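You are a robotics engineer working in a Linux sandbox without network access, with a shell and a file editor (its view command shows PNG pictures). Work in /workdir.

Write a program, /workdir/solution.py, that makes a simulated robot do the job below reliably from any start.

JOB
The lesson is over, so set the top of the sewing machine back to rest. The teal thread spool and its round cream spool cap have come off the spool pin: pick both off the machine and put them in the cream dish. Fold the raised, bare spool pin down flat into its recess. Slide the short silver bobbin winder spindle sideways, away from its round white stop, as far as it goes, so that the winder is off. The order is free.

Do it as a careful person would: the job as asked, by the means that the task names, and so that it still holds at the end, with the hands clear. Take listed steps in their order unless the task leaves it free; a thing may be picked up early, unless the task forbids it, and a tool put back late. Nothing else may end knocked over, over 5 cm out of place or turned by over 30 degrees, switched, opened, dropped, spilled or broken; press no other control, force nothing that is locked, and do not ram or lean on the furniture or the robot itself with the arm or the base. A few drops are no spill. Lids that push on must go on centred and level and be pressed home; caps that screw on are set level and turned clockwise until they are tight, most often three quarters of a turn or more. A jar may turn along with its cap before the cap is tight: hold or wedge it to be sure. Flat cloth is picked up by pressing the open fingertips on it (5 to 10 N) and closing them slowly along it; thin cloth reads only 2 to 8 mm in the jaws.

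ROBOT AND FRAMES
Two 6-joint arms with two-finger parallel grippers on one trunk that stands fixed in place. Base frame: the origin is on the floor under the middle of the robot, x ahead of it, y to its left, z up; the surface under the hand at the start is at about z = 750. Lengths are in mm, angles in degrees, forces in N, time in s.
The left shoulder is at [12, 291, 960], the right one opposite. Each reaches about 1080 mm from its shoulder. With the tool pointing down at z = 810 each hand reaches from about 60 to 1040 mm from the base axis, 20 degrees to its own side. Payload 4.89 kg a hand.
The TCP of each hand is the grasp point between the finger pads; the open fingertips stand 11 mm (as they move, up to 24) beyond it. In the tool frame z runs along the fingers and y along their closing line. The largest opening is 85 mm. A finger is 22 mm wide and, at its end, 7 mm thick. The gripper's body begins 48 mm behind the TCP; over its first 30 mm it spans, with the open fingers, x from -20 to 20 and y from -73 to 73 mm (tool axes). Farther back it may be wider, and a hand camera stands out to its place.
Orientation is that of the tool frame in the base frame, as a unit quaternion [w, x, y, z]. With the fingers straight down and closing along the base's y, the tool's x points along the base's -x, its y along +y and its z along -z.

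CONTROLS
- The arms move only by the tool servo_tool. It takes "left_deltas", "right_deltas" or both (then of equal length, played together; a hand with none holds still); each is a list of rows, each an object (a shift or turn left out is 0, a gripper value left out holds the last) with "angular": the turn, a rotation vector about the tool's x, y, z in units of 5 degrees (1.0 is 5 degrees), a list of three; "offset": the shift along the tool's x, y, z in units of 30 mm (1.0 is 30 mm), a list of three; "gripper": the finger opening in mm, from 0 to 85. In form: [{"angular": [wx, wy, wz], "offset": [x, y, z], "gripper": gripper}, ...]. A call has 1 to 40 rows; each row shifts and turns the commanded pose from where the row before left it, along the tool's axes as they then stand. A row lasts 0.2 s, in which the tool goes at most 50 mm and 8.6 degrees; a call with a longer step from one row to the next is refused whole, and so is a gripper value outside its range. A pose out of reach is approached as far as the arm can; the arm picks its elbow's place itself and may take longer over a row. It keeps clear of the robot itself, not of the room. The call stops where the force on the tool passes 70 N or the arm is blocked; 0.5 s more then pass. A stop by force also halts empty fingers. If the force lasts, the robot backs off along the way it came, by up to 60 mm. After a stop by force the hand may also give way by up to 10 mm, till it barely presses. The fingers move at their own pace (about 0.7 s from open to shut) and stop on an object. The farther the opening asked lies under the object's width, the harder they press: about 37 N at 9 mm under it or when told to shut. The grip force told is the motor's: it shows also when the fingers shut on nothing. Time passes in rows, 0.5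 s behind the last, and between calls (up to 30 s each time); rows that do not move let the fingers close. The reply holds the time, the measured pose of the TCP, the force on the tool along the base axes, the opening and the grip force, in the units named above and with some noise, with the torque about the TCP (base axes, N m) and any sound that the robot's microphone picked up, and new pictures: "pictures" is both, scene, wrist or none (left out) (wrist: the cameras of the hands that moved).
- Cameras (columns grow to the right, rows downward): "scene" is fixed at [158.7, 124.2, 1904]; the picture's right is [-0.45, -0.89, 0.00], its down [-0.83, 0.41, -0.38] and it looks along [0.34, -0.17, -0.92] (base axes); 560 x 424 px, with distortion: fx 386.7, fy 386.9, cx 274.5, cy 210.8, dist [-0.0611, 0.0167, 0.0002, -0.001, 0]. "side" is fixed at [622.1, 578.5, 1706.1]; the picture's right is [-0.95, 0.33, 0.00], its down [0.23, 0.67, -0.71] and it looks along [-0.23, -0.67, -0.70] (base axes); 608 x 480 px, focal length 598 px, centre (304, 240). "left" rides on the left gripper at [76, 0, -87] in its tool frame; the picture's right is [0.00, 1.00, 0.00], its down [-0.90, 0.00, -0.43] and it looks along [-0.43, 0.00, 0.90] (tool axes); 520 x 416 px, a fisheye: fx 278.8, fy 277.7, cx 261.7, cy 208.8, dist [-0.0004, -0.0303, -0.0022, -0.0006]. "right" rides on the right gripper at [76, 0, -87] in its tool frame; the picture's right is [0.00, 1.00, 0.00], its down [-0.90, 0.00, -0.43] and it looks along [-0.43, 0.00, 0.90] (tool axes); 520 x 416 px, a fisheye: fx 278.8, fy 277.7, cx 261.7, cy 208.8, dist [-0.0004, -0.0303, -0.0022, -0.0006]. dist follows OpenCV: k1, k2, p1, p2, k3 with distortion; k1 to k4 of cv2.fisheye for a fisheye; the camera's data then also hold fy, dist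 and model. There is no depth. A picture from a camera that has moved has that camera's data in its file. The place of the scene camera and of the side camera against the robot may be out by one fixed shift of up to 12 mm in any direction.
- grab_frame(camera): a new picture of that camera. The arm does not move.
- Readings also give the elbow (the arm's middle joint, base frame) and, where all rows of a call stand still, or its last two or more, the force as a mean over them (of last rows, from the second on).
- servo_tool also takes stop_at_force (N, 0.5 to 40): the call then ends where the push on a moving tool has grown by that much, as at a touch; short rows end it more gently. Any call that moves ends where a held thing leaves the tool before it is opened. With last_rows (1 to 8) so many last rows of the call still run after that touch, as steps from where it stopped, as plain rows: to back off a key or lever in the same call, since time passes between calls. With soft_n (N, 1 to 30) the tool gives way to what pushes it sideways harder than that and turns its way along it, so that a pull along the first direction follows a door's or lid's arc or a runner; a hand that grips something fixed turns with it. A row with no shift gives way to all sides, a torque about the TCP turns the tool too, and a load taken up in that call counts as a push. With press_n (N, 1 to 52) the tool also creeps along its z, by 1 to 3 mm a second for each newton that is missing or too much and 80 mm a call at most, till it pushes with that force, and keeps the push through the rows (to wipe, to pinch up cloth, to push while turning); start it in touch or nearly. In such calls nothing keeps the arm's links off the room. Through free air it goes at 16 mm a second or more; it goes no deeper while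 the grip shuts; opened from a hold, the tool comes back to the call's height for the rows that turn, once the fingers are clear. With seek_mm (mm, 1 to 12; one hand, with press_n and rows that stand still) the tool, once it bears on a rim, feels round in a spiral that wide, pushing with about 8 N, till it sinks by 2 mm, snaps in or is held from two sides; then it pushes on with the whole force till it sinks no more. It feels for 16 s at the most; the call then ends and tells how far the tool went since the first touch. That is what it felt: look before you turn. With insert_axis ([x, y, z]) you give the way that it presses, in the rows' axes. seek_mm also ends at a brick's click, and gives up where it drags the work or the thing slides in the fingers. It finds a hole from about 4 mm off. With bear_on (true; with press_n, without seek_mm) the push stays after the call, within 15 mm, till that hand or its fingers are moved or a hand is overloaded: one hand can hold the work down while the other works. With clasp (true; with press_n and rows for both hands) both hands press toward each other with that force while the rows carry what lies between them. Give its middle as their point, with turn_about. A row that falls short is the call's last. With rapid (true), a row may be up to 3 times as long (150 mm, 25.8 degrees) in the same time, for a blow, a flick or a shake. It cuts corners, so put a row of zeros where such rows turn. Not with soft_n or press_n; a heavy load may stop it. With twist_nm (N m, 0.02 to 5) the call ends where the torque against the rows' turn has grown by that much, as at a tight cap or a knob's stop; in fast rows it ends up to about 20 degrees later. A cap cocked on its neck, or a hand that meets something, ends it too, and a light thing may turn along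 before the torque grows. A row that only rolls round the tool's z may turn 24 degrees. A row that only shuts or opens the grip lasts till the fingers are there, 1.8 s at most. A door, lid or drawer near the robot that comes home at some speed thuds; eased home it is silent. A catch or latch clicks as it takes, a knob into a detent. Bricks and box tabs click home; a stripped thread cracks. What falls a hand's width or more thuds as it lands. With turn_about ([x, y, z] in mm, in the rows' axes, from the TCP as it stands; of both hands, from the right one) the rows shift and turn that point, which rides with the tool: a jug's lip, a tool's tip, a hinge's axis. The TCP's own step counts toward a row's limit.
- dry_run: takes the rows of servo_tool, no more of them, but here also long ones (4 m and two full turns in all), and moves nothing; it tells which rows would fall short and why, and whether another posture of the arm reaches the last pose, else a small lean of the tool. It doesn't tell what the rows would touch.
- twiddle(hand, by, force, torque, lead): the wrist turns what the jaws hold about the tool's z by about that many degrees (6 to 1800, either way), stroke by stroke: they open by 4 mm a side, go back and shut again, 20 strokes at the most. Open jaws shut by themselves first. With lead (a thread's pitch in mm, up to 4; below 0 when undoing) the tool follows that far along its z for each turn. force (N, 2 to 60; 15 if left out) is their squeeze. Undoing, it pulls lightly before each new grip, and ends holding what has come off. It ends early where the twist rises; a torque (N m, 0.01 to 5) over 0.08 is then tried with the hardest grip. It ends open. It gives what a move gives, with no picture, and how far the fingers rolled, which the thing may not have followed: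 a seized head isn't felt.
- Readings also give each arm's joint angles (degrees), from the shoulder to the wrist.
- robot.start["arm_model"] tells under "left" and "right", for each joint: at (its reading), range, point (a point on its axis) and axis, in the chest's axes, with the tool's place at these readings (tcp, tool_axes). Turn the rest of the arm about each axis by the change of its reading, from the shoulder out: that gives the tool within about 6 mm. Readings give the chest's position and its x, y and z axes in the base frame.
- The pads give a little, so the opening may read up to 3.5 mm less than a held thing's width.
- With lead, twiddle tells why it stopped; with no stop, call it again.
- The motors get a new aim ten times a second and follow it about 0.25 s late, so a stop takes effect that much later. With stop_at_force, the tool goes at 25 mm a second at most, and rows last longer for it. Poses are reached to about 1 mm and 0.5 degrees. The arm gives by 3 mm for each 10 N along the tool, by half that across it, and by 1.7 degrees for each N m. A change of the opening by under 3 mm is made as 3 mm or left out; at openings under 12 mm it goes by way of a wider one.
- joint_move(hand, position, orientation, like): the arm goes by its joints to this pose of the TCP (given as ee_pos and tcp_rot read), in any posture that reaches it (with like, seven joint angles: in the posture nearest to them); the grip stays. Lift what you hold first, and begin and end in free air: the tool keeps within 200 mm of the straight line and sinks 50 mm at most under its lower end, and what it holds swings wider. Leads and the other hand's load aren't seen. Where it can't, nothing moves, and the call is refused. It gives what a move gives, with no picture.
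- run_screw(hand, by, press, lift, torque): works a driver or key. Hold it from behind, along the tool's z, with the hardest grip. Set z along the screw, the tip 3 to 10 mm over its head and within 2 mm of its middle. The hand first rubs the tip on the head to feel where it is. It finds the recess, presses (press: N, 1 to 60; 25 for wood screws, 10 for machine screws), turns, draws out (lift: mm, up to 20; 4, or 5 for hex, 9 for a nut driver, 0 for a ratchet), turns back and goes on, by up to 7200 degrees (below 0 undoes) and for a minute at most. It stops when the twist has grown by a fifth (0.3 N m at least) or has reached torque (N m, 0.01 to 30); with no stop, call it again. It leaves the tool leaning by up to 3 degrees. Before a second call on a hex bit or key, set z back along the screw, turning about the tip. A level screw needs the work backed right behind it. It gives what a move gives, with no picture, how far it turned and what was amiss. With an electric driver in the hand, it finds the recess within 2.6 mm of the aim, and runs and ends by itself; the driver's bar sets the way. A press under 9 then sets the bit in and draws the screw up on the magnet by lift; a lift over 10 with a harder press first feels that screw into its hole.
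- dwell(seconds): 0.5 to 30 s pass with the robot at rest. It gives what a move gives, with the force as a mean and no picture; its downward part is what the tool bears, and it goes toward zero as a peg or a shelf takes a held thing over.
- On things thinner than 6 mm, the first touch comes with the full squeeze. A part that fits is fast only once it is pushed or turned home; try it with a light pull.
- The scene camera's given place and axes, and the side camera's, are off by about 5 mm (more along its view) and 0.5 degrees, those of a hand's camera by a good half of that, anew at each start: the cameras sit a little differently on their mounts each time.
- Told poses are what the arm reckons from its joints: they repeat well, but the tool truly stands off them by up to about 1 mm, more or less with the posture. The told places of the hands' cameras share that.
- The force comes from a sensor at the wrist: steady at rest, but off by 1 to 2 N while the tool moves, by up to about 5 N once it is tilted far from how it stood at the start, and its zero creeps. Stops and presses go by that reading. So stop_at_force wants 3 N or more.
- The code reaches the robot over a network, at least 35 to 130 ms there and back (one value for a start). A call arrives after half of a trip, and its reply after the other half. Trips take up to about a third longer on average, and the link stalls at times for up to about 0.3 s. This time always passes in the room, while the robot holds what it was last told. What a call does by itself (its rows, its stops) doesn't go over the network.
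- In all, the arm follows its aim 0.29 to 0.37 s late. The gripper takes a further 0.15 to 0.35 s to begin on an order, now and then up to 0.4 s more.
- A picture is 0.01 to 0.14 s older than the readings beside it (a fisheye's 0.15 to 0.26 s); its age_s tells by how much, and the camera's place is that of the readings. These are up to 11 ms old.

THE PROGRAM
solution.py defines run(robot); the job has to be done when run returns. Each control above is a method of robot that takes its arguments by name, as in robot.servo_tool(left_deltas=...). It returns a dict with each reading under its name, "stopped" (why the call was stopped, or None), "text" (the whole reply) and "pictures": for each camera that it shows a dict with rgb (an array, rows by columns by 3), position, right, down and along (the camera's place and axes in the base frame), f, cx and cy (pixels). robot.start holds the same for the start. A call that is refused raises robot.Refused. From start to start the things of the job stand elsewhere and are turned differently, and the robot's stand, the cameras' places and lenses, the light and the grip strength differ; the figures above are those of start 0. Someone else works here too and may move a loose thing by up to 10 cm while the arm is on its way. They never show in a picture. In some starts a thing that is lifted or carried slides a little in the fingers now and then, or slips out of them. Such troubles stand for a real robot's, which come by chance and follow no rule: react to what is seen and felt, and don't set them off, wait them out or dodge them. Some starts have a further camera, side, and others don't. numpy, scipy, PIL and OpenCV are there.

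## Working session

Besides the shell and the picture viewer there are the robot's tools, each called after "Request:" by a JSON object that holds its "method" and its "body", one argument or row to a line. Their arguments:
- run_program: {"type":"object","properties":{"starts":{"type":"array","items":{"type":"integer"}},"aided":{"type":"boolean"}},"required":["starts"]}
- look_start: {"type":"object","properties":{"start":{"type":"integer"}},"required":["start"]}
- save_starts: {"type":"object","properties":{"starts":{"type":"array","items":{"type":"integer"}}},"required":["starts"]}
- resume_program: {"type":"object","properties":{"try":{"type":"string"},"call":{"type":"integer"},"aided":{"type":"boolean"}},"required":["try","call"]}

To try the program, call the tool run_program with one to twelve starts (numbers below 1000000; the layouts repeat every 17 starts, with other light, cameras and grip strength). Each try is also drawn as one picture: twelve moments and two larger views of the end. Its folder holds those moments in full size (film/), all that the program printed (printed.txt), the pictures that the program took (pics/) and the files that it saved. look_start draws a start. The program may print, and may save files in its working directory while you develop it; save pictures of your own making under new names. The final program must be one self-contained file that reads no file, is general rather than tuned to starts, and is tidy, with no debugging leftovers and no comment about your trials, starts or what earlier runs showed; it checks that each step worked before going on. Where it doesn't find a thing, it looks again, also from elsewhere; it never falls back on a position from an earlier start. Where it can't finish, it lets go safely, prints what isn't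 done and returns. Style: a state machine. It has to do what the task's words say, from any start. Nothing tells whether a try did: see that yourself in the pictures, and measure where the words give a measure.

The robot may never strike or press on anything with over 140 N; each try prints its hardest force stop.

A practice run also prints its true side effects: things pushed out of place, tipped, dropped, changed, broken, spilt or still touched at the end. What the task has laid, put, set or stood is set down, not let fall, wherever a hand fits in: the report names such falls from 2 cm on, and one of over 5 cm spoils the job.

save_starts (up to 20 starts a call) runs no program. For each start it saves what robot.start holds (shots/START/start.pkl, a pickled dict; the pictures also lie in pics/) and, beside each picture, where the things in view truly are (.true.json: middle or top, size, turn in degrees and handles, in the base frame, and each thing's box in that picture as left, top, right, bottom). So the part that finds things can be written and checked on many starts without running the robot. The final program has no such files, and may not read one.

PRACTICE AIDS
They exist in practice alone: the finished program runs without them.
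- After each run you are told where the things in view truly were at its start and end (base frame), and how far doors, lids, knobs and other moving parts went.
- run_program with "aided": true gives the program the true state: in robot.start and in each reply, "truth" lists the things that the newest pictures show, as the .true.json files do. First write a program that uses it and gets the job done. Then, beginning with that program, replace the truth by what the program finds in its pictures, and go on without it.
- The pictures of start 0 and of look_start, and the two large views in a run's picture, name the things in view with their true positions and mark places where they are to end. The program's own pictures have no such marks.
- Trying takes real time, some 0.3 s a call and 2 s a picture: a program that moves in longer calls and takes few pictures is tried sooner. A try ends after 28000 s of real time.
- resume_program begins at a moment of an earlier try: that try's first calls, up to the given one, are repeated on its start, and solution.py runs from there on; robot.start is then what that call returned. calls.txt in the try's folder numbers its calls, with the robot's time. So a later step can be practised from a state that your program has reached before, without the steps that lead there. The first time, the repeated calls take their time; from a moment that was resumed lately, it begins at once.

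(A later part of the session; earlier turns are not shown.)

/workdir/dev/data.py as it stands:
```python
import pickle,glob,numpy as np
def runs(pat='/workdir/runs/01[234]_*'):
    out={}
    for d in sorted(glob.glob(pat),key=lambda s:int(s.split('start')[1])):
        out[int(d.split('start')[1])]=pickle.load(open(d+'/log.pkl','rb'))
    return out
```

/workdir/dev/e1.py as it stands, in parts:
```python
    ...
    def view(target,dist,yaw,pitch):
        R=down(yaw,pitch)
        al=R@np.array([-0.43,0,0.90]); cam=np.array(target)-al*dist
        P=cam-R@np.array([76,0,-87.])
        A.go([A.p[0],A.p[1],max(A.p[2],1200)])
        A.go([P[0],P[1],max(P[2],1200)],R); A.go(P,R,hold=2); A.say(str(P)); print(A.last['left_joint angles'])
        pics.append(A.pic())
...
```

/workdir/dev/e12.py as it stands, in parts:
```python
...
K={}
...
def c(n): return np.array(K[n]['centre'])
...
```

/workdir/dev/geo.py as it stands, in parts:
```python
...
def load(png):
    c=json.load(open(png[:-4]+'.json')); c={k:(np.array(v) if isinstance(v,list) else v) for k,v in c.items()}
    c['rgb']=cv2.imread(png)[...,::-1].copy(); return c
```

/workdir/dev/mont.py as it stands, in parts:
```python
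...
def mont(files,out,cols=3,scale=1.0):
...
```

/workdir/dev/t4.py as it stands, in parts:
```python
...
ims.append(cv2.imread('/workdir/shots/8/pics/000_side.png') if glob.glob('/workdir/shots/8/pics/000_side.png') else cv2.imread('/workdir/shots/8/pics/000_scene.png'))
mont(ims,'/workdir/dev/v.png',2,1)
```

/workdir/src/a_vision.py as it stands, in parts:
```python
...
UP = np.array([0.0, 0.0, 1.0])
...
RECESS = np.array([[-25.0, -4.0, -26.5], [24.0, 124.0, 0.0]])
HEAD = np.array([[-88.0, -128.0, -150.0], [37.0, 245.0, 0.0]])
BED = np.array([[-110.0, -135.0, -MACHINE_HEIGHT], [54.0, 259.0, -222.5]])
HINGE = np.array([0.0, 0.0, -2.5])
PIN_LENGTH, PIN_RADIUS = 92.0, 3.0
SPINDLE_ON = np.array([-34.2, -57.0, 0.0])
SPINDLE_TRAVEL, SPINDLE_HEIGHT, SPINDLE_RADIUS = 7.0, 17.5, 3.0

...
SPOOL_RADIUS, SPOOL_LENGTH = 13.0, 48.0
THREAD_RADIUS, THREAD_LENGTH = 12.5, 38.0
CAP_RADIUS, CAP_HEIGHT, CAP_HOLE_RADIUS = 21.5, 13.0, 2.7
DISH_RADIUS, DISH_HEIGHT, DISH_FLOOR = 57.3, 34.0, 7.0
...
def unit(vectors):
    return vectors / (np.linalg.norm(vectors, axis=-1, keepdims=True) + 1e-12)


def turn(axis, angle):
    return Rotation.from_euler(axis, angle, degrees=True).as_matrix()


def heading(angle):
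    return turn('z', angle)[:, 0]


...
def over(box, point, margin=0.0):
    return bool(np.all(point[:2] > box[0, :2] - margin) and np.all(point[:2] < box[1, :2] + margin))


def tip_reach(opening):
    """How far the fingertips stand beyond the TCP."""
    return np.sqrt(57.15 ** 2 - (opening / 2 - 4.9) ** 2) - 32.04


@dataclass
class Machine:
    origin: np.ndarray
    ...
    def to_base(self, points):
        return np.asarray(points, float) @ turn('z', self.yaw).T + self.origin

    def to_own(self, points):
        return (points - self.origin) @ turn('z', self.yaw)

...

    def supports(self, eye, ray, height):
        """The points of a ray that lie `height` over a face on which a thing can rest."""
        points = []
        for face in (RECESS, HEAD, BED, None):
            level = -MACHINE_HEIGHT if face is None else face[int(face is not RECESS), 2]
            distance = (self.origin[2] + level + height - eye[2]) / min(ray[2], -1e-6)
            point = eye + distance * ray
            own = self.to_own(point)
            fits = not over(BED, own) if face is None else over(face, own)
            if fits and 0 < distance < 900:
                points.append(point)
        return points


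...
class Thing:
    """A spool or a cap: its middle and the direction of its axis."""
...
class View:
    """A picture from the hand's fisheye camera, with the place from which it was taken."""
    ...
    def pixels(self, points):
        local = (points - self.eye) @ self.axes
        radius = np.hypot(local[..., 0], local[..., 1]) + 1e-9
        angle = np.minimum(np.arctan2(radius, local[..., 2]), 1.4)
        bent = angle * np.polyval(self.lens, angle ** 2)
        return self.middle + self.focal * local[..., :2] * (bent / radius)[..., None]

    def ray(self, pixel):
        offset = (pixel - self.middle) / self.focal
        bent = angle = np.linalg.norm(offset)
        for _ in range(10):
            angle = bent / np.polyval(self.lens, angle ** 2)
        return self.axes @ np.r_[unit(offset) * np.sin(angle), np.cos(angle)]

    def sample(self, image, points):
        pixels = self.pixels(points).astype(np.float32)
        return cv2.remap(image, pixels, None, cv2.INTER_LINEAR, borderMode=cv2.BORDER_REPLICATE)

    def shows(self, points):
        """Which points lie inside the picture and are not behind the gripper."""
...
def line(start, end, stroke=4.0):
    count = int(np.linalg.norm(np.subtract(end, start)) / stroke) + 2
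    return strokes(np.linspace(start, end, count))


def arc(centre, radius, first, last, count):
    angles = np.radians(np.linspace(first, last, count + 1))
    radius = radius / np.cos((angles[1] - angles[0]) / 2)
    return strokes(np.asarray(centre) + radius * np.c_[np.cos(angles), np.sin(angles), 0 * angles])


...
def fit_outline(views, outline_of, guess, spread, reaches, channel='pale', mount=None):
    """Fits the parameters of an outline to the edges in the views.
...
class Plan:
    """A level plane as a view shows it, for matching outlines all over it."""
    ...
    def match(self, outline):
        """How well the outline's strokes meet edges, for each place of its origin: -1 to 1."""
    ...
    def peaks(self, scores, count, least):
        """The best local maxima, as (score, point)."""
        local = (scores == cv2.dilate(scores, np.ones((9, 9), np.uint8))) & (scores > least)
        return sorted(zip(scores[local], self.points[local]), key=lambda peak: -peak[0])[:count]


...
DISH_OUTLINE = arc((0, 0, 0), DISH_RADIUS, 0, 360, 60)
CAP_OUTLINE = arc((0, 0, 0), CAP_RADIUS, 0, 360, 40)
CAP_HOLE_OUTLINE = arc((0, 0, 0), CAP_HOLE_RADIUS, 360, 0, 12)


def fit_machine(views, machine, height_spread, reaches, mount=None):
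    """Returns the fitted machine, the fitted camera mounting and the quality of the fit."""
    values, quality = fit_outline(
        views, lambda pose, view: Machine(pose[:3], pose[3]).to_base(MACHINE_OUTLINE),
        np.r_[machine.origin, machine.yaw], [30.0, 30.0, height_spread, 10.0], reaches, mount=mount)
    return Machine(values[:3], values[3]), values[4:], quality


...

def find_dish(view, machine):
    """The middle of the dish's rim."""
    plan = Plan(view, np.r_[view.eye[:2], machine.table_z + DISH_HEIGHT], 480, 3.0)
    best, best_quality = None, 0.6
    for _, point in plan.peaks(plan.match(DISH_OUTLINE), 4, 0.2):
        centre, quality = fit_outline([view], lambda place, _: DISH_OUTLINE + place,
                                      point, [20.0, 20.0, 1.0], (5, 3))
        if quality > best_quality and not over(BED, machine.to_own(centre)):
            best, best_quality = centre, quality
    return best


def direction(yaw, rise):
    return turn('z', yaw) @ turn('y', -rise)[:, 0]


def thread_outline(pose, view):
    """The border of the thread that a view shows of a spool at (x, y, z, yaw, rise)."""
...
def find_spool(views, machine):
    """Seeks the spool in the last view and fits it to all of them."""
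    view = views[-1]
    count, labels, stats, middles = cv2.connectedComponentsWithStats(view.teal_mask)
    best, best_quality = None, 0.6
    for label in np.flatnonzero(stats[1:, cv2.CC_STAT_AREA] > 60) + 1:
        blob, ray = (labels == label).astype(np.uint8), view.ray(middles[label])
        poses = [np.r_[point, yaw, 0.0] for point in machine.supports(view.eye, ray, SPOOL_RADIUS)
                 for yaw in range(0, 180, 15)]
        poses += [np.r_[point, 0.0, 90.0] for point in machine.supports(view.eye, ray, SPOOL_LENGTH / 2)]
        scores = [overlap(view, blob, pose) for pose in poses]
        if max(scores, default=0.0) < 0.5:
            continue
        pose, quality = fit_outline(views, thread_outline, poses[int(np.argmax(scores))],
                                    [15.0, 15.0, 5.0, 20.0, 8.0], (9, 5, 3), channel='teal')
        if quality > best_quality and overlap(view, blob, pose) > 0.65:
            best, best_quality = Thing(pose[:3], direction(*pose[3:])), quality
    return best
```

```bash
cd /workdir; python3 - <<'E'
s=open('src/a_vision.py').read()
s=s.replace("THREAD_RADIUS, THREAD_LENGTH = 12.5, 38.0","THREAD_RADIUS, THREAD_LENGTH = 11.8, 39.0")
s=s.replace("CAP_RADIUS, CAP_HEIGHT, CAP_HOLE_RADIUS = 21.5, 13.0, 2.7","CAP_RADIUS, CAP_HEIGHT, CAP_HUB = 21.5, 13.0, 11.0")
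s=s.replace('''HINGE = np''','''FITTINGS = np.array([
    [[-108.0, -128.0, -222.5], [35.0, 20.0, -35.0]],      # pillar with its dials
    [[-65.0, 170.0, -222.5], [10.0, 240.0, -150.0]],      # needle and foot
    [[-62.0, -154.0, -96.0], [16.0, -128.0, -19.0]],      # handwheel
    [[-135.0, 62.0, -263.0], [-110.0, 112.0, -247.0]],    # handle of the drawer
    [[-41.0, -90.0, 0.0], [-18.0, -46.0, 18.0]],          # winder and its stop
    [[-6.0, -6.0, -9.0], [6.0, 20.0, 90.0]],              # raised spool pin
])
HINGE = np''')
s=s.replace('''def tip_reach(''','''def box_distance(box, points):
    """The distance from a box, below zero inside it."""
    beyond = np.maximum(box[0] - points, points - box[1])
    return np.linalg.norm(np.maximum(beyond, 0), axis=-1) + np.minimum(beyond.max(axis=-1), 0)


def tip_reach(''')
a=s.index('    def supports('); b=s.index('@dataclass\nclass Thing')
s=s[:a]+'''    def distance(self, points):
        """The distance from the machine's surface, below zero inside it."""
        own = self.to_own(points)
        open_recess = RECESS + [[0, 0, 0], [0, 0, 100]]
        head = np.maximum(box_distance(HEAD, own), -box_distance(open_recess, own))
        return np.min([head] + [box_distance(box, own) for box in (BED, *FITTINGS)], axis=0)

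    def supports(self, eye, ray, height):
        """The points of a ray, in sight of the eye, that lie `height` over a face to rest on."""
        table = np.array([[-900.0, -900.0], [900.0, 900.0]])
        points = []
        for face, level in ((RECESS, RECESS[0, 2]), (HEAD, 0.0), (BED, BED[1, 2]), (table, BED[0, 2])):
            reach = (self.origin[2] + level + height - eye[2]) / min(ray[2], -1e-6)
            point = eye + reach * ray
            if 0 < reach < 900 and over(face, self.to_own(point)):
                if self.distance(np.linspace(eye, point, 150)).min() > -7:
                    points.append(point)
        return points


'''+s[b:]
s=s.replace('''CAP_OUTLINE = arc((0, 0, 0), CAP_RADIUS, 0, 360, 40)
CAP_HOLE_OUTLINE = arc((0, 0, 0), CAP_HOLE_RADIUS, 360, 0, 12)
''','''CAP_HOLE_OUTLINE = arc((0, 0, 0), 2.4, 360, 0, 12)
''')
s=s.replace("(9, 5, 3), channel='teal')","(12, 6, 3), channel='teal')").replace("[15.0, 15.0, 5.0, 20.0, 8.0]","[15.0, 15.0, 3.0, 20.0, 6.0]")
s+='''

def cap_likeness(view, hub):
    """From 0 to 1: a dark hole in an even, pale disc that has a darker ring all round it."""
    angles = np.linspace(0, 2 * np.pi, 32, endpoint=False)
    points = hub + np.arange(26.0)[:, None, None] * np.c_[np.cos(angles), np.sin(angles), 0 * angles]
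    rings, shown = view.sample(view.pale, points), view.shows(points[-1])
    face = np.median(rings[5:15]) + 1.0
    if rings[:2].mean() > 0.8 * face or np.median(rings[5]) < 0.8 * face or shown.mean() < 0.6:
        return 0.0
    even = np.all(np.abs(rings[5:15] / face - 1) < 0.4, axis=0)
    ringed = np.median(rings[11:16], axis=0) - rings[17:].min(axis=0) > 0.06 * face
    filled = np.median(rings[16]) > 0.8 * face
    return float(np.mean((even & ringed)[shown]) * filled)


def spot_cap(view, machine):
    """The cap's hub as one view tells it, on the face that suits it best."""
    near, wide = (cv2.GaussianBlur(view.pale, (0, 0), size) for size in (0.8, 4.0))
    darkness = (wide - near) / (wide + 25)
    spots = np.argwhere((darkness == cv2.dilate(darkness, np.ones((7, 7), np.uint8))) & (darkness > 0.09)
                        & (wide > 45))
    hubs = [hub for spot in spots for hub in machine.supports(view.eye, view.ray(spot[::-1]), CAP_HUB)]
    scores = [cap_likeness(view, hub) for hub in hubs]
    if max(scores, default=0.0) < 0.65:
        return None
    hub = hubs[int(np.argmax(scores))]
    return fit_outline([view], lambda place, _: CAP_HOLE_OUTLINE + place, hub, [3.0, 3.0, 0.1], (2, 2))[0]


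def find_cap(views, machine):
    """Crosses the lines of sight to the cap's hub; with only one, it lies on a face."""
    sightings = [(view.eye, hub) for view in views for hub in [spot_cap(view, machine)] if hub is not None]
    if not sightings:
        return None
    last = sightings[-1][1]

    def misses(point):
        return np.concatenate([np.cross(point - eye, unit(hub - eye)) for eye, hub in sightings]
                              + [0.05 * (point - last)])

    crossing = least_squares(misses, last)
    hub = crossing.x if np.abs(crossing.fun).max() < 4 else last
    return Thing(hub - (CAP_HUB - CAP_HEIGHT / 2) * UP, UP)
'''
open('src/a_vision.py','w').write(s)
E
cat > dev/t6.py <<'E'
import sys,time,warnings; sys.path[:0]=['/workdir/dev','/workdir/src']; warnings.simplefilter('ignore')
from data import *; from a_vision import *
np.set_printoptions(precision=2,suppress=True,linewidth=220)
R=runs(); cal=pickle.load(open('/workdir/dev/cal2.pkl','rb'))
def tr(l,n): return np.array(l[2][n]['centre'])
import collections
D=collections.defaultdict(list); S=collections.defaultdict(list); tt=[]
for s,L in R.items():
    o,yaw,mount=cal[s]; m=Machine(o,yaw); off=o-(np.array(L[1][2]['spool pin']['pivot'])+[0,0,2.5]); c=collections.Counter()
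    V={}
    for l in L:
        key=l[0]+str(c[l[0]]); c[l[0]]+=1; v=View(l[1],l[4],mount); V[key]=v
        for k,vs in [(key,[v])]+([('two',[V['v20'],v])] if key=='v30' else []):
            if k.startswith(('near','lifted','set')): continue
            t=time.time(); cp=find_cap(vs,m); tt.append(time.time()-t); sp=find_spool(vs,m)
            for T,x,n in ((D,cp,'spool cap'),(S,sp,'thread spool')):
                e=np.full(3,np.nan) if x is None else x.centre-tr(l,n)-off
                if np.linalg.norm(e[:2])>12: print('FALSE',s,k,n,m.to_own(x.centre)); e=e*np.nan
                T[k].append(e)
for T in (D,S):
  for k,a in T.items():
    a=np.array(a)
    if np.isnan(a[:,0]).sum()<17: print('%-12s miss %2d'%(k,np.isnan(a[:,0]).sum()),np.nanmean(a,0),np.nanstd(a,0),np.nanmax(np.abs(a),0))
  print()
print(np.mean(tt))
E
time python3 dev/t6.py 2>&1 | tail -70
```

```text
FALSE 12 dish high0 spool cap [-313.87  -56.57 -288.  ]
FALSE 12 dish low0 spool cap [-305.4    27.93 -288.  ]
FALSE 12 placed0 spool cap [-306.52   29.65 -288.  ]
FALSE 12 dish high1 spool cap [-224.09   -4.02 -288.  ]
FALSE 12 dish low1 spool cap [-222.92   -5.14 -288.  ]
FALSE 12 winder0 spool cap [-64.63  22.85   6.5 ]
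FALSE 12 winder done0 spool cap [-66.44  34.01   6.5 ]
FALSE 13 dish high0 spool cap [-331.42  -55.24 -288.  ]
FALSE 13 dish low0 spool cap [-331.16   24.55 -288.  ]
FALSE 13 placed0 spool cap [-246.56    0.34 -288.  ]
FALSE 13 dish high1 spool cap [-247.21   14.25 -288.  ]
FALSE 13 dish low1 spool cap [-246.87    0.44 -288.  ]
FALSE 13 pin done0 spool cap [-68.11 171.18   6.5 ]
FALSE 13 end0 spool cap [-71.71  49.09   6.5 ]
FALSE 14 dish low0 spool cap [-350.85   88.69 -288.  ]
FALSE 14 placed0 spool cap [-338.54  -11.73 -288.  ]
FALSE 14 dish low1 spool cap [-255.54   48.94 -288.  ]
FALSE 14 end0 spool cap [-203.     34.94 -288.  ]
FALSE 15 dish high0 spool cap [-329.93   24.76 -288.  ]
FALSE 15 dish low0 spool cap [-337.45  128.36 -288.  ]
FALSE 15 placed0 spool cap [-324.54   50.56 -288.  ]
FALSE 15 dish high1 spool cap [-248.27  114.22 -288.  ]
FALSE 15 winder0 spool cap [-66.81  26.54   6.5 ]
FALSE 15 winder done0 spool cap [-67.37  39.46   6.5 ]
FALSE 16 dish low0 spool cap [-219.67  -92.6  -288.  ]
FALSE 16 placed0 spool cap [-252.76  -72.87 -288.  ]
FALSE 16 dish high1 spool cap [-253.    -72.28 -288.  ]
FALSE 16 dish low1 spool cap [-251.67  -74.6  -288.  ]
FALSE 16 end0 spool cap [-76.7  -30.47   6.5 ]
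FALSE 17 dish high0 spool cap [-341.09  158.36 -288.  ]
FALSE 17 placed0 spool cap [-259.54  109.41 -288.  ]
FALSE 17 dish high1 spool cap [-259.47  116.05 -288.  ]
FALSE 17 dish low1 spool cap [-258.49  111.38 -288.  ]
FALSE 17 well3 spool cap [-204.   100.2 -288. ]
FALSE 17 winder done0 spool cap [-62.87 -21.24   6.5 ]
FALSE 17 end0 spool cap [ 242.13 -310.81 -288.  ]
v00          miss  0 [ 0.67 -0.98 -0.5 ] [0.26 0.35 0.  ] [1.31 1.58 0.5 ]
v10          miss  0 [ 1.27 -0.71 -0.5 ] [0.1  0.16 0.  ] [1.42 0.93 0.5 ]
v20          miss  0 [ 0.38 -0.74 -0.5 ] [0.12 0.15 0.  ] [0.63 1.12 0.5 ]
v30          miss  0 [-0.39 -1.57 -0.5 ] [0.15 0.52 0.  ] [0.71 2.28 0.5 ]
two          miss  0 [-0.33 -0.97  1.43] [0.18 0.21 0.7 ] [0.63 1.38 2.45]
well0        miss  0 [-0.2  -0.54  1.06] [2.01 0.95 6.24] [ 8.15  4.05 26.  ]
well1        miss  0 [ 0.56 -0.34 -0.5 ] [0.35 0.42 0.  ] [1.37 1.01 0.5 ]
well2        miss  0 [ 0.56 -0.56 -0.5 ] [0.34 0.34 0.  ] [1.2  0.93 0.5 ]
placed1      miss  1 [ 5.45 -0.68 -8.  ] [0.75 0.41 1.06] [ 7.34  1.33 10.5 ]
well3        miss  3 [-2.78 -0.91 -7.93] [1.2  2.23 1.05] [ 5.83  4.9  10.5 ]
pin done0    miss  5 [-3.05  0.51 -8.  ] [1.38 2.42 1.12] [ 6.38  4.39 10.5 ]
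winder0      miss 12 [-4.24 -2.82 -7.9 ] [0.61 1.61 0.8 ] [5.22 5.23 9.5 ]
winder done0 miss 12 [-4.1  -2.93 -7.9 ] [0.68 1.55 0.8 ] [5.37 5.2  9.5 ]
end0         miss  8 [-2.13  2.2  -7.83] [1.02 2.12 0.94] [ 4.5   4.76 10.5 ]

v00          miss  0 [-0.09 -0.65  0.17] [1.51 0.43 1.1 ] [3.09 1.27 3.06]
v10          miss  0 [ 1.82 -1.19 -0.72] [0.71 0.14 0.9 ] [3.15 1.47 2.11]
v20          miss  0 [-0.04 -0.97  0.18] [0.4  0.17 1.  ] [0.82 1.29 3.  ]
v30          miss  0 [-0.54 -0.79  0.73] [0.2  0.58 0.88] [0.97 1.68 2.34]
two          miss  0 [-0.43 -0.87  0.87] [0.17 0.2  0.73] [0.8  1.2  1.76]
well0        miss  0 [-0.18 -1.07  0.27] [0.51 0.39 1.28] [1.04 2.02 3.51]
placed0      miss  0 [ 0.52 -0.89 -2.36] [0.42 0.36 1.13] [1.29 1.28 5.25]
well1        miss  8 [-2.46 -0.94 -7.03] [0.62 1.62 0.37] [3.25 3.95 7.86]
well2        miss  8 [-2.53 -0.94 -7.04] [0.7  1.5  0.39] [3.52 3.62 7.9 ]
dish high1   miss  0 [ 0.83 -1.05 -3.19] [0.71 0.35 1.23] [3.3  1.43 6.61]
dish low1    miss  0 [-0.87 -0.77  1.15] [0.45 0.34 0.71] [1.79 1.22 2.07]
placed1      miss  0 [ 0.   -0.91 -0.28] [0.8  0.33 1.17] [2.88 1.35 3.84]
well3        miss  8 [-2.86 -0.82 -6.85] [0.61 1.58 0.37] [3.82 3.8  7.64]
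pin done0    miss 11 [-3.05  0.94 -6.94] [0.55 1.51 0.27] [3.87 2.97 7.34]
winder0      miss  8 [-4.65 -2.3  -7.12] [0.47 1.06 0.35] [5.56 4.72 7.58]
winder done0 miss  5 [-4.66 -2.21 -7.19] [0.49 1.02 0.31] [5.79 5.06 7.61]
end0         miss 11 [-2.34  1.55 -6.94] [0.44 1.75 0.27] [2.93 3.62 7.28]

0.19804396570282454
real	1m14.239s
user	1m14.241s
sys	0m0.239s
```

```bash
cd /workdir; cat > dev/t8.py <<'E'
import sys,time,warnings; sys.path[:0]=['/workdir/dev','/workdir/src']; warnings.simplefilter('ignore')
from data import *; from a_vision import *
R=runs(); cal=pickle.load(open('/workdir/dev/cal2.pkl','rb'))
def tr(l,n): return np.array(l[2][n]['centre'])
import collections
out=[]
for s,L in R.items():
    o,yaw,mount=cal[s]; m=Machine(o,yaw); off=o-(np.array(L[1][2]['spool pin']['pivot'])+[0,0,2.5]); c=collections.Counter()
    for l in L:
        key=l[0]+str(c[l[0]]); c[l[0]]+=1; view=View(l[1],l[4],mount)
        if key.startswith(('near','lifted','set')): continue
        near, wide = (cv2.GaussianBlur(view.pale, (0, 0), size) for size in (0.8, 4.0))
        darkness = (wide - near) / (wide + 25)
        spots = np.argwhere((darkness == cv2.dilate(darkness, np.ones((7, 7), np.uint8))) & (darkness > 0.06) & (wide > 40))
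        t=tr(l,'spool cap')+off+[0,-0.8,4.5]; px=view.pixels(t)
        for spot in spots:
            true=np.linalg.norm(spot[::-1]-px)<3.5
            ray=view.ray(spot[::-1])
            hubs=[view.eye+ray*(t[2]-view.eye[2])/ray[2]] if true else m.supports(view.eye,ray,11)
            for hub in hubs:
                a=np.linspace(0,2*np.pi,32,endpoint=False)
                P=hub+np.arange(26.0)[:,None,None]*np.c_[np.cos(a),np.sin(a),0*a]
                if view.shows(P[-1]).mean()<0.6: continue
                rings=view.sample(view.pale,P); face=np.median(rings[5:15])+1
                if rings[:2].mean()<0.92*face: out.append((s,key,true,rings/face,np.linalg.norm(hub-view.eye),face))
pickle.dump(out,open('/workdir/dev/spots.pkl','wb')); print(len(out),sum(o[2] for o in out))
E
python3 dev/t8.py; cat > dev/t9.py <<'E'
import pickle,numpy as np,collections
np.set_printoptions(precision=2,suppress=True,linewidth=220)
O=pickle.load(open('/workdir/dev/spots.pkl','rb'))
def feat(r):
    hole=r[:2].mean()
    iso=np.percentile(r[5]-r[:2].mean(),10)/(1-r[:2].mean())
    step=r[:-3]-r[3:]
    rough=np.percentile(np.abs(step[8:13]).max(0),60)
    ring=np.percentile(step[16:22].max(0),25)
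    return hole,iso,rough,ring,ring/(rough+0.01)
F=np.array([feat(o[3]) for o in O]); T=np.array([o[2] for o in O]); K=np.array([o[1] for o in O]); D=np.array([o[4] for o in O])
for k in sorted(set(K[T])):
    m=T&(K==k); print('%-12s'%k,m.sum(),int(D[m].mean()),F[m].min(0),F[m].max(0))
for th in [(0.8,0.5,0.03,0.7),(0.8,0.6,0.04,0.9),(0.75,0.6,0.05,1.0),(0.75,0.6,0.05,1.3)]:
    ok=(F[:,0]<th[0])&(F[:,1]>th[1])&(F[:,3]>th[2])&(F[:,4]>th[3]); print(th,(ok&T).sum(),T.sum(),(ok&~T).sum(),collections.Counter(K[~ok&T]).most_common(6))
ok=(F[:,0]<0.8)&(F[:,1]>0.5)&(F[:,3]>0.03)&(F[:,4]>0.7)
for i in np.flatnonzero(ok&~T)[:25]: print(O[i][0],O[i][1],int(D[i]),int(O[i][5]),F[i])
E
python3 dev/t9.py
```

```text
74104 183
end0         9 472 [0.37 0.65 0.04 0.09 1.24] [0.61 0.95 0.1  0.22 4.08]
pin done0    12 483 [0.41 0.65 0.02 0.06 0.44] [0.7  0.93 0.12 0.22 4.56]
placed1      17 211 [0.15 0.65 0.04 0.15 1.56] [0.63 1.01 0.11 0.27 3.57]
v00          17 347 [0.3  0.66 0.02 0.14 3.2 ] [0.7  0.98 0.07 0.32 6.87]
v10          17 244 [0.41 0.89 0.04 0.06 0.47] [0.59 1.05 0.14 0.31 5.84]
v20          17 241 [0.25 0.99 0.04 0.27 4.35] [0.45 1.08 0.06 0.4  6.86]
v30          17 224 [0.13 0.99 0.07 0.26 2.26] [0.28 1.09 0.13 0.38 4.54]
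well0        17 234 [0.3  0.97 0.04 0.24 3.47] [0.5  1.09 0.06 0.38 8.05]
well1        17 235 [0.19 0.94 0.04 0.33 3.94] [0.48 1.11 0.08 0.42 7.22]
well2        17 232 [0.22 0.96 0.03 0.27 4.45] [0.51 1.06 0.06 0.39 7.86]
well3        14 509 [0.41 0.64 0.03 0.08 0.93] [0.71 0.94 0.09 0.21 3.69]
winder done0 6 468 [0.49 0.65 0.04 0.   0.04] [0.73 0.84 0.11 0.21 4.09]
winder0      6 464 [0.5  0.7  0.06 0.   0.05] [0.72 0.9  0.08 0.23 3.56]
(0.8, 0.5, 0.03, 0.7) 177 183 9 [(np.str_('winder0'), 2), (np.str_('winder done0'), 2), (np.str_('pin done0'), 1), (np.str_('v10'), 1)]
(0.8, 0.6, 0.04, 0.9) 175 183 0 [(np.str_('v10'), 3), (np.str_('winder0'), 2), (np.str_('winder done0'), 2), (np.str_('pin done0'), 1)]
(0.75, 0.6, 0.05, 1.0) 172 183 0 [(np.str_('v10'), 4), (np.str_('pin done0'), 2), (np.str_('winder0'), 2), (np.str_('winder done0'), 2), (np.str_('well3'), 1)]
(0.75, 0.6, 0.05, 1.3) 169 183 0 [(np.str_('v10'), 4), (np.str_('pin done0'), 3), (np.str_('winder0'), 2), (np.str_('winder done0'), 2), (np.str_('well3'), 2), (np.str_('end0'), 1)]
8 dish high0 327 45 [0.77 0.55 0.07 0.06 0.75]
8 dish low0 269 43 [0.8  0.57 0.07 0.06 0.71]
8 placed0 261 47 [0.79 0.59 0.08 0.07 0.7 ]
8 winder done0 141 207 [0.78 0.53 0.03 0.03 0.73]
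8 winder done0 141 204 [0.76 0.52 0.03 0.03 0.75]
9 dish low0 183 69 [0.47 0.5  0.05 0.04 0.71]
12 dish low0 181 50 [0.55 0.72 0.1  0.08 0.79]
12 placed0 229 54 [0.79 0.57 0.08 0.07 0.83]
16 winder0 138 140 [0.76 0.9  0.04 0.04 0.82]
```

```bash
cd /workdir; cat > dev/t10.py <<'E'
import sys; sys.path[:0]=['/workdir/dev','/workdir/src']
from data import *; from a_vision import *; from mont import mont
R=runs(); cal=pickle.load(open('/workdir/dev/cal2.pkl','rb'))
ims=[]
for s in (4,7,9,10,11):
    o,yaw,mount=cal[s]; m=Machine(o,yaw)
    for lab in ('pin done','end','winder','winder done'):
        l=[l for l in R[s] if l[0]==lab][0]; v=View(l[1],l[4],mount); m2=fit_machine([v],m,0.3,(4,3))[0]
        res=7;U,V=np.meshgrid(np.arange(-52,-12,1/res),np.arange(-95,-35,1/res),indexing='ij')
        im=v.sample(l[1]['rgb'],m2.to_base(np.stack([U,V,0*U],-1)))[...,::-1].copy()
        for vv in (-57,-50): cv2.circle(im,(int((vv+95)*res),int((-34.2+52)*res)),3*res,(0,0,255),1)
        cv2.putText(im,'%d %s %s'%(s,lab,m2.to_own(v.eye).round()),(3,15),0,0.5,(255,0,0),1); ims.append(im)
mont(ims,'/workdir/dev/v.png',4,1)
E
python3 dev/t10.py
```

```text
(no output)
```

View /workdir/dev/v.png

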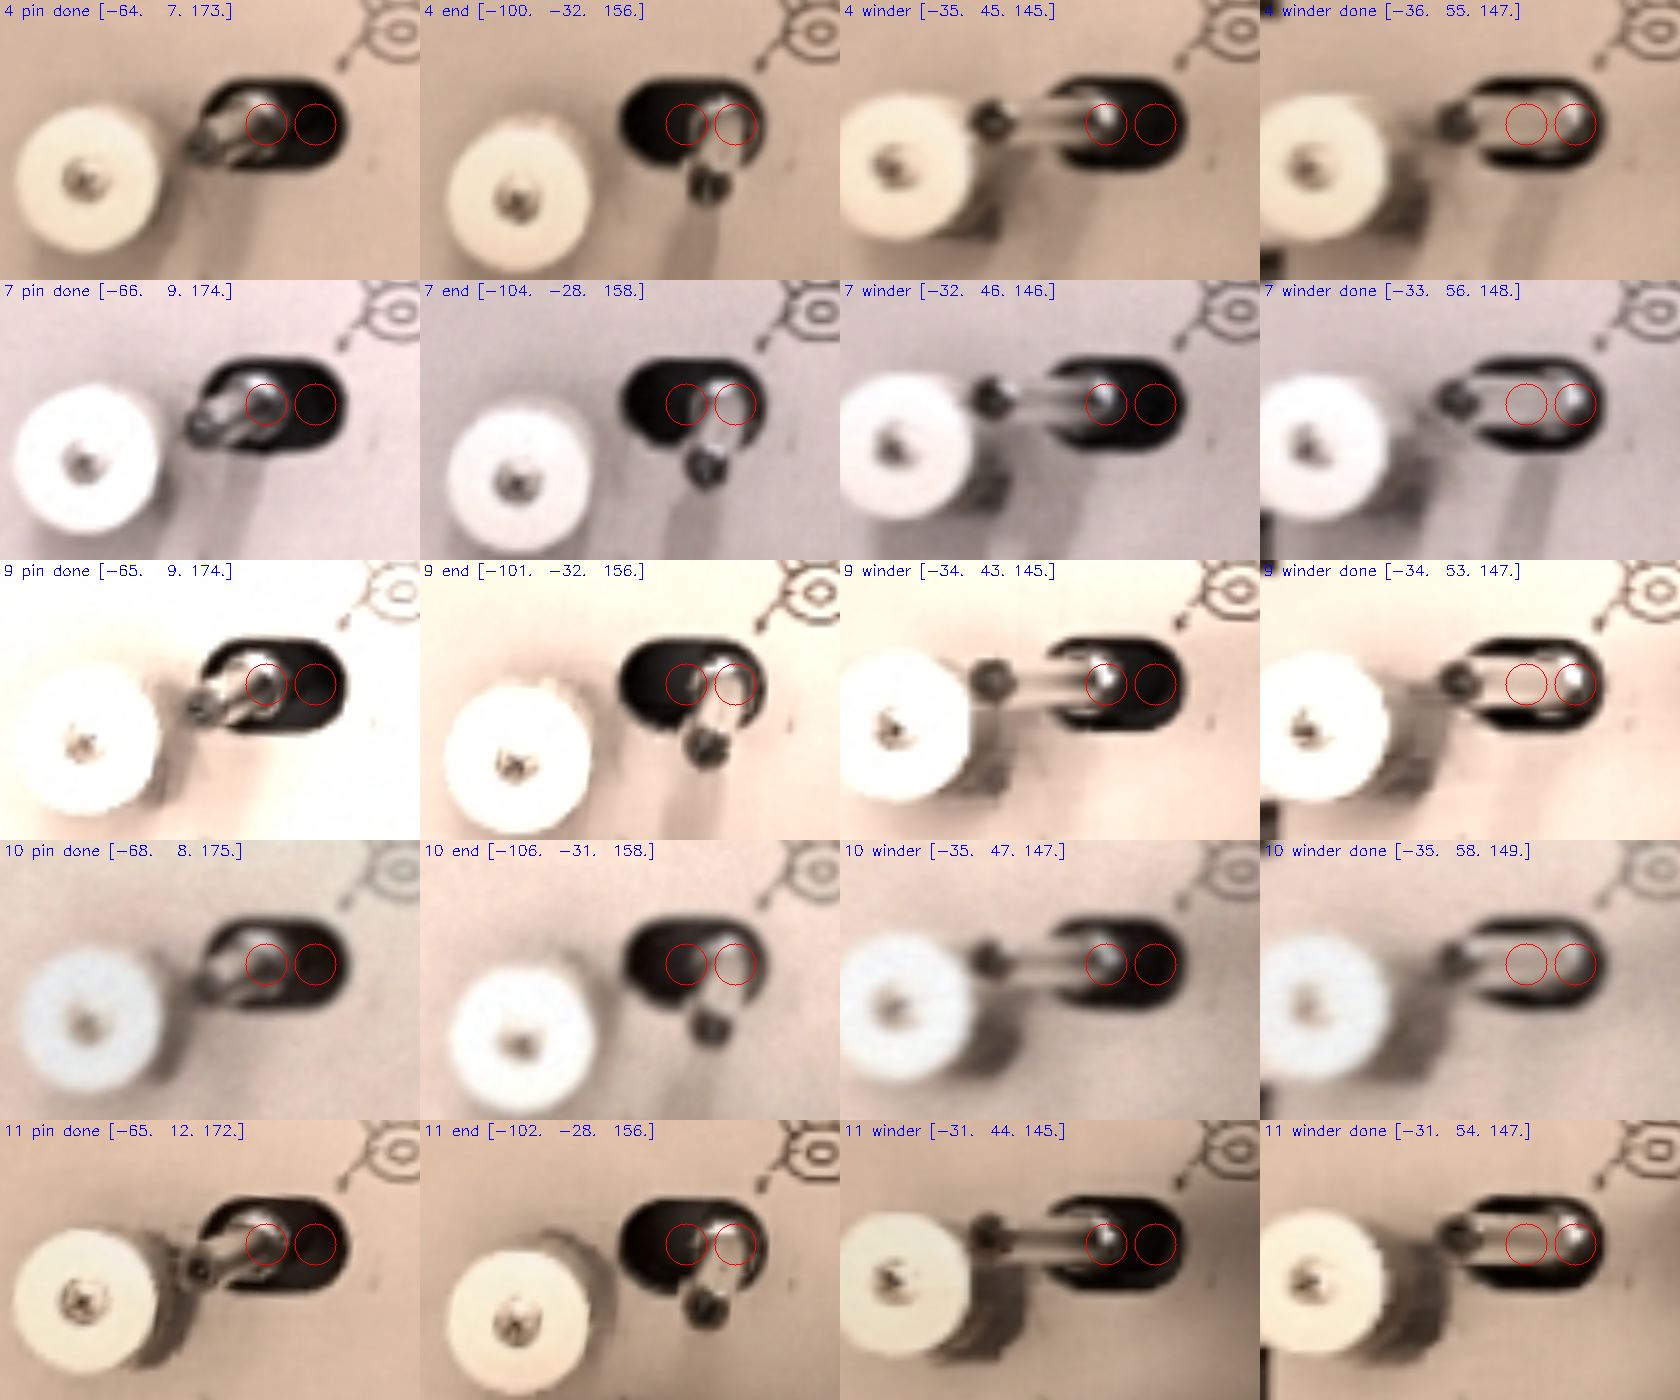

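```bash
cd /workdir; python3 - <<'E'
s=open('src/a_vision.py').read()
a=s.index('def cap_likeness'); b=s.index('def find_cap')
s=s[:a]+'''def cap_likeness(view, hub):
    """Over 1 for a round dark hole in a smooth pale disc that ends at the cap's radius."""
    angles = np.linspace(0, 2 * np.pi, 32, endpoint=False)
    points = hub + np.arange(26.0)[:, None, None] * np.c_[np.cos(angles), np.sin(angles), 0 * angles]
    rings = view.sample(view.pale, points)
    rings /= np.median(rings[5:15]) + 1.0
    hole = rings[:2].mean()
    if hole > 0.8 or np.percentile(rings[5] - hole, 10) < 0.6 * (1 - hole):
        return 0.0
    drops = rings[:-3] - rings[3:]
    roughness = np.percentile(np.abs(drops[8:13]).max(axis=0), 60)
    border = np.percentile(drops[16:22].max(axis=0), 25)
    return border / max(roughness + 0.01, 0.05) if view.shows(points[-1]).mean() > 0.6 else 0.0


def spot_cap(view, machine):
    """The cap's hub as one view tells it, over the face that suits it best."""
    near, wide = (cv2.GaussianBlur(view.pale, (0, 0), size) for size in (0.8, 4.0))
    darkness = (wide - near) / (wide + 25)
    darkest = darkness == cv2.dilate(darkness, np.ones((7, 7), np.uint8))
    spots = np.argwhere(darkest & (darkness > 0.08) & (wide > 40))
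    hubs = [hub for spot in spots for hub in machine.supports(view.eye, view.ray(spot[::-1]), CAP_HUB)]
    scores = [cap_likeness(view, hub) for hub in hubs]
    if max(scores, default=0.0) < 1.0:
        return None
    hub = hubs[int(np.argmax(scores))]
    return fit_outline([view], lambda place, _: CAP_HOLE_OUTLINE + place, hub, [3.0, 3.0, 0.1], (2, 2))[0]


'''+s[b:]
a=s.index('def find_dish'); b=s.index('def direction')
s=s[:a]+'''def fit_dish(view, centre):
    return fit_outline([view], lambda place, _: DISH_OUTLINE + place, centre, [20.0, 20.0, 1.0], (6, 3))


def find_dish(view, machine):
    """The middle of the dish's rim."""
    plan = Plan(view, np.r_[view.eye[:2], machine.table_z + DISH_HEIGHT], 480, 3.0)
    fits = [fit_dish(view, point) for _, point in plan.peaks(plan.match(DISH_OUTLINE), 4, 0.2)
            if not over(BED, machine.to_own(point))]
    centre, quality = max(fits, key=lambda fit: fit[1], default=(None, 0.0))
    return centre if quality > 0.6 else None


'''+s[b:]
s=s.replace('''    [[-6.0, -6.0, -9.0], [6.0, 20.0, 90.0]],              # raised spool pin
''','''    [[-5.5, -5.5, -9.0], [5.5, 5.5, 3.0]],                # hinge of the spool pin
''')
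s=s.replace("PIN_LENGTH, PIN_RADIUS = 92.0, 3.0","PIN_LENGTH, PIN_RADIUS, PIN_RAISED = 92.0, 3.0, 80.0")
s=s.replace("SPINDLE_TRAVEL, SPINDLE_HEIGHT, SPINDLE_RADIUS = 7.0, 17.5, 3.0","SPINDLE_TRAVEL, SPINDLE_RADIUS = 7.0, 3.0")
s=s.replace('''        """The distance from the machine's surface, below zero inside it."""''','''        """The distance from the machine with its pin raised, below zero inside it."""''')
s=s.replace('''        return np.min([head] + [box_distance(box, own) for box in (BED, *FITTINGS)], axis=0)''','''        pin = rod_distance(HINGE, pin_point(PIN_RAISED, PIN_LENGTH), own) - PIN_RADIUS
        return np.min([head, pin] + [box_distance(box, own) for box in (BED, *FITTINGS)], axis=0)''')
s=s.replace('''def tip_reach(''','''def rod_distance(start, end, points):
    along = end - start
    share = np.clip((points - start) @ along / (along @ along), 0, 1)
    return np.linalg.norm(points - start - share[..., None] * along, axis=-1)


def dish_distance(dish, points):
    """The distance from the wall of the dish, given the middle of its rim."""
    section = np.stack([np.linalg.norm((points - dish)[..., :2], axis=-1), (points - dish)[..., 2]], axis=-1)
    return rod_distance(np.array([40.0, DISH_FLOOR - DISH_HEIGHT]), np.array([DISH_RADIUS, 0.0]), section) - 2


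def pin_point(angle, along, above=0.0):
    """A point that turns with the spool pin, in the machine's frame."""
    return HINGE + turn('x', angle) @ [0.0, along, above]


def tip_reach(''')
s=s.replace("def direction(yaw, rise):\n    return turn('z', yaw) @ turn('y', -rise)[:, 0]\n\n\n","")
s=s.replace('''def heading(angle):
    return turn('z', angle)[:, 0]
''','''def direction(yaw, rise=0.0):
    return turn('z', yaw) @ turn('y', -rise)[:, 0]
''')
s+='''

def pin_angle(view, machine):
    """The angle of a spool pin that lies in or just over its recess; None if it isn't there."""
    def outline(angle, _):
        root, tip = (machine.to_base(pin_point(angle[0], along)) for along in (12.0, PIN_LENGTH - 4))
        side = PIN_RADIUS * unit(np.cross(tip - root, view.eye - root))
        return np.concatenate([line(root + side, tip + side), line(tip - side, root - side)])

    angle, quality = fit_outline([view], outline, [0.0], [20.0], (4, 3))
    return angle[0] if quality > 0.6 else None


def winder_gap(view, machine):
    """How much of the dark slot lies open on the spindle's off side."""
    steps = np.arange(SPINDLE_RADIUS, SPINDLE_RADIUS + SPINDLE_TRAVEL + 1, 0.25)
    slot = SPINDLE_ON + np.outer(steps, [0.0, 1.0, 0.0])
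    inside, beside = view.sample(view.pale, machine.to_base([slot, slot + [-12.0, -8.0, 0.0]]))
    return 0.25 * np.count_nonzero(inside < 0.33 * np.median(beside))
'''
open('src/a_vision.py','w').write(s)
E
cat > dev/t11.py <<'E'
import sys; sys.path[:0]=['/workdir/dev','/workdir/src']
from data import *; from a_vision import *
np.set_printoptions(precision=2,suppress=True,linewidth=220)
R=runs(); cal=pickle.load(open('/workdir/dev/cal2.pkl','rb'))
for s,L in R.items():
    o,yaw,mount=cal[s]; m=Machine(o,yaw); out=[]
    for lab,k in (('v2',0),('well',-1),('pin done',0),('end',0),('winder',0),('winder done',0)):
        l=[l for l in L if l[0]==lab][k]; v=View(l[1],l[4],mount); m2,_,q=fit_machine([v],m,0.3,(4,3))
        a=pin_angle(v,m2); out.append('%s %.1f q%.2f'%('  -- ' if a is None else '%5.1f'%a,winder_gap(v,m2),q))
    l=[l for l in L if l[0]=='set']; 
    print('%2d'%s,' | '.join(out),[round(fit_dish(View(x[1],x[4],mount),np.array(x[2]['button dish']['centre'])+[0,0,17])[1],2).item() for x in l],[round(fit_dish(View(x[1],x[4],mount),np.array(x[2]['button dish']['centre'])+[15,10,17])[1],2).item() for x in l])
E
python3 dev/t11.py;  python3 dev/t6.py 2>&1 | grep -E "FALSE|^(v|two|well0|well2|placed|dish)|^0"
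```

```text
FALSE 1 v00 spool cap [-16.57  90.05   6.5 ]
FALSE 2 v10 spool cap [-18.75  86.59   6.5 ]
FALSE 3 v00 spool cap [-13.29  89.52   6.5 ]
FALSE 3 v10 spool cap [-18.49  86.45   6.5 ]
FALSE 4 v00 spool cap [-13.25  89.32   6.5 ]
FALSE 4 v10 spool cap [-18.25  85.78   6.5 ]
FALSE 6 v00 spool cap [-13.42  93.28   6.5 ]
FALSE 6 v10 spool cap [-18.67  86.02   6.5 ]
FALSE 8 v00 spool cap [-17.46  85.52   6.5 ]
FALSE 9 v00 spool cap [-12.97  89.37   6.5 ]
FALSE 9 v10 spool cap [-18.15  86.06   6.5 ]
FALSE 10 v00 spool cap [-17.08  89.62   6.5 ]
FALSE 11 v00 spool cap [-12.98  89.76   6.5 ]
FALSE 12 v00 spool cap [-13.43  93.46   6.5 ]
FALSE 12 v10 spool cap [-18.56  86.25   6.5 ]
FALSE 13 v10 spool cap [-18.36  86.16   6.5 ]
FALSE 14 v10 spool cap [-19.28  86.31   6.5 ]
FALSE 16 v00 spool cap [-13.42  85.5    6.5 ]
v00          miss 10 [-3.65 -0.13 10.86] [ 4.94  1.54 13.11] [ 9.5   2.41 26.  ]
v10          miss 11 [ 1.22 -0.66 -0.5 ] [0.08 0.22 0.  ] [1.31 0.93 0.5 ]
v20          miss  0 [-5.32 -2.96 16.65] [ 4.18  1.61 12.66] [ 8.69  4.52 26.  ]
v30          miss  0 [-0.35  6.5  24.44] [0.35 2.24 6.24] [ 1.12  8.32 26.  ]
two          miss  0 [-0.45 -0.95  2.01] [0.27 0.23 0.89] [1.13 1.32 3.69]
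well0        miss  0 [-6.18 -3.46 21.32] [ 3.02  1.49 10.1 ] [ 8.07  4.93 26.  ]
well2        miss  0 [-0.35 -0.72  2.62] [2.68 0.65 8.54] [ 7.97  2.68 26.  ]
placed1      miss  0 [ 5.46 -0.64 -7.97] [0.73 0.41 1.04] [ 7.34  1.33 10.5 ]
v00          miss  0 [-0.09 -0.65  0.17] [1.51 0.43 1.1 ] [3.09 1.27 3.06]
v10          miss  0 [ 1.82 -1.19 -0.72] [0.71 0.14 0.9 ] [3.15 1.47 2.11]
v20          miss  0 [-0.04 -0.97  0.18] [0.4  0.17 1.  ] [0.82 1.29 3.  ]
v30          miss  0 [-0.54 -0.79  0.73] [0.2  0.58 0.88] [0.97 1.68 2.34]
two          miss  0 [-0.43 -0.87  0.87] [0.17 0.2  0.73] [0.8  1.2  1.76]
well0        miss  0 [-0.18 -1.07  0.27] [0.51 0.39 1.28] [1.04 2.02 3.51]
placed0      miss  0 [ 0.52 -0.89 -2.36] [0.42 0.36 1.13] [1.29 1.28 5.25]
well2        miss  8 [-2.53 -0.94 -7.04] [0.7  1.5  0.39] [3.52 3.62 7.9 ]
dish high1   miss  0 [ 0.83 -1.05 -3.19] [0.71 0.35 1.23] [3.3  1.43 6.61]
dish low1    miss  0 [-0.87 -0.77  1.15] [0.45 0.34 0.71] [1.79 1.22 2.07]
placed1      miss  0 [ 0.   -0.91 -0.28] [0.8  0.33 1.17] [2.88 1.35 3.84]
0.22651482809438794Traceback (most recent call last):
  File "/workdir/dev/t11.py", line 9, in <module>
    a=pin_angle(v,m2); out.append('%s %.1f q%.2f'%('  -- ' if a is None else '%5.1f'%a,winder_gap(v,m2),q))
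  File "/workdir/src/a_vision.py", line 442, in pin_angle
    angle, quality = fit_outline([view], outline, [0.0], [20.0], (4, 3))
                     ~~~~~~~~~~~^^^^^^^^^^^^^^^^^^^^^^^^^^^^^^^^^^^^^^^^
  File "/workdir/src/a_vision.py", line 266, in fit_outline
    values = least_squares(costs, values, x_scale=np.minimum(spread, 3.0), max_nfev=30).x
             ~~~~~~~~~~~~~^^^^^^^^^^^^^^^^^^^^^^^^^^^^^^^^^^^^^^^^^^^^^^^^^^^^^^^^^^^^^
    return func(*args, **kwargs)
    result = trf(vector_fun.fun, vector_fun.jac, x0, f0, J0, lb, ub, ftol, xtol,
                 gtol, max_nfev, x_scale, loss_function, tr_solver,
                 tr_options.copy(), verbose, callback=callback_wrapped)
    return trf_no_bounds(
        fun, jac, x0, f0, J0, ftol, xtol, gtol, max_nfev, x_scale,
        loss_function, tr_solver, tr_options, verbose, callback=callback)
    f_new = fun(x_new)
    self._update_fun()
    ~~~~~~~~~~~~~~~~^^
    self.f = self.fun_wrapped(xp_copy(self.x))
             ~~~~~~~~~~~~~~~~^^^^^^^^^^^^^^^^^
    return np.atleast_1d(self.fun(x))
                         ~~~~~~~~^^^
    return self.f(x, *self.args, **self.kwargs)
           ~~~~~~^^^^^^^^^^^^^^^^^^^^^^^^^^^^^^
  File "/workdir/src/a_vision.py", line 260, in costs
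    scaled = misses(trial) / 0.6
             ~~~~~~^^^^^^^
  File "/workdir/src/a_vision.py", line 256, in misses
    result.append(((rays @ view.axes.T * normals).sum(axis=1) * view.focal[0])[contrasts > 5])
                    ~~~~~~~~~~~~~~~~~~~^~~~~~~~~
ValueError: operands could not be broadcast together with shapes (40,3) (38,3) 
```

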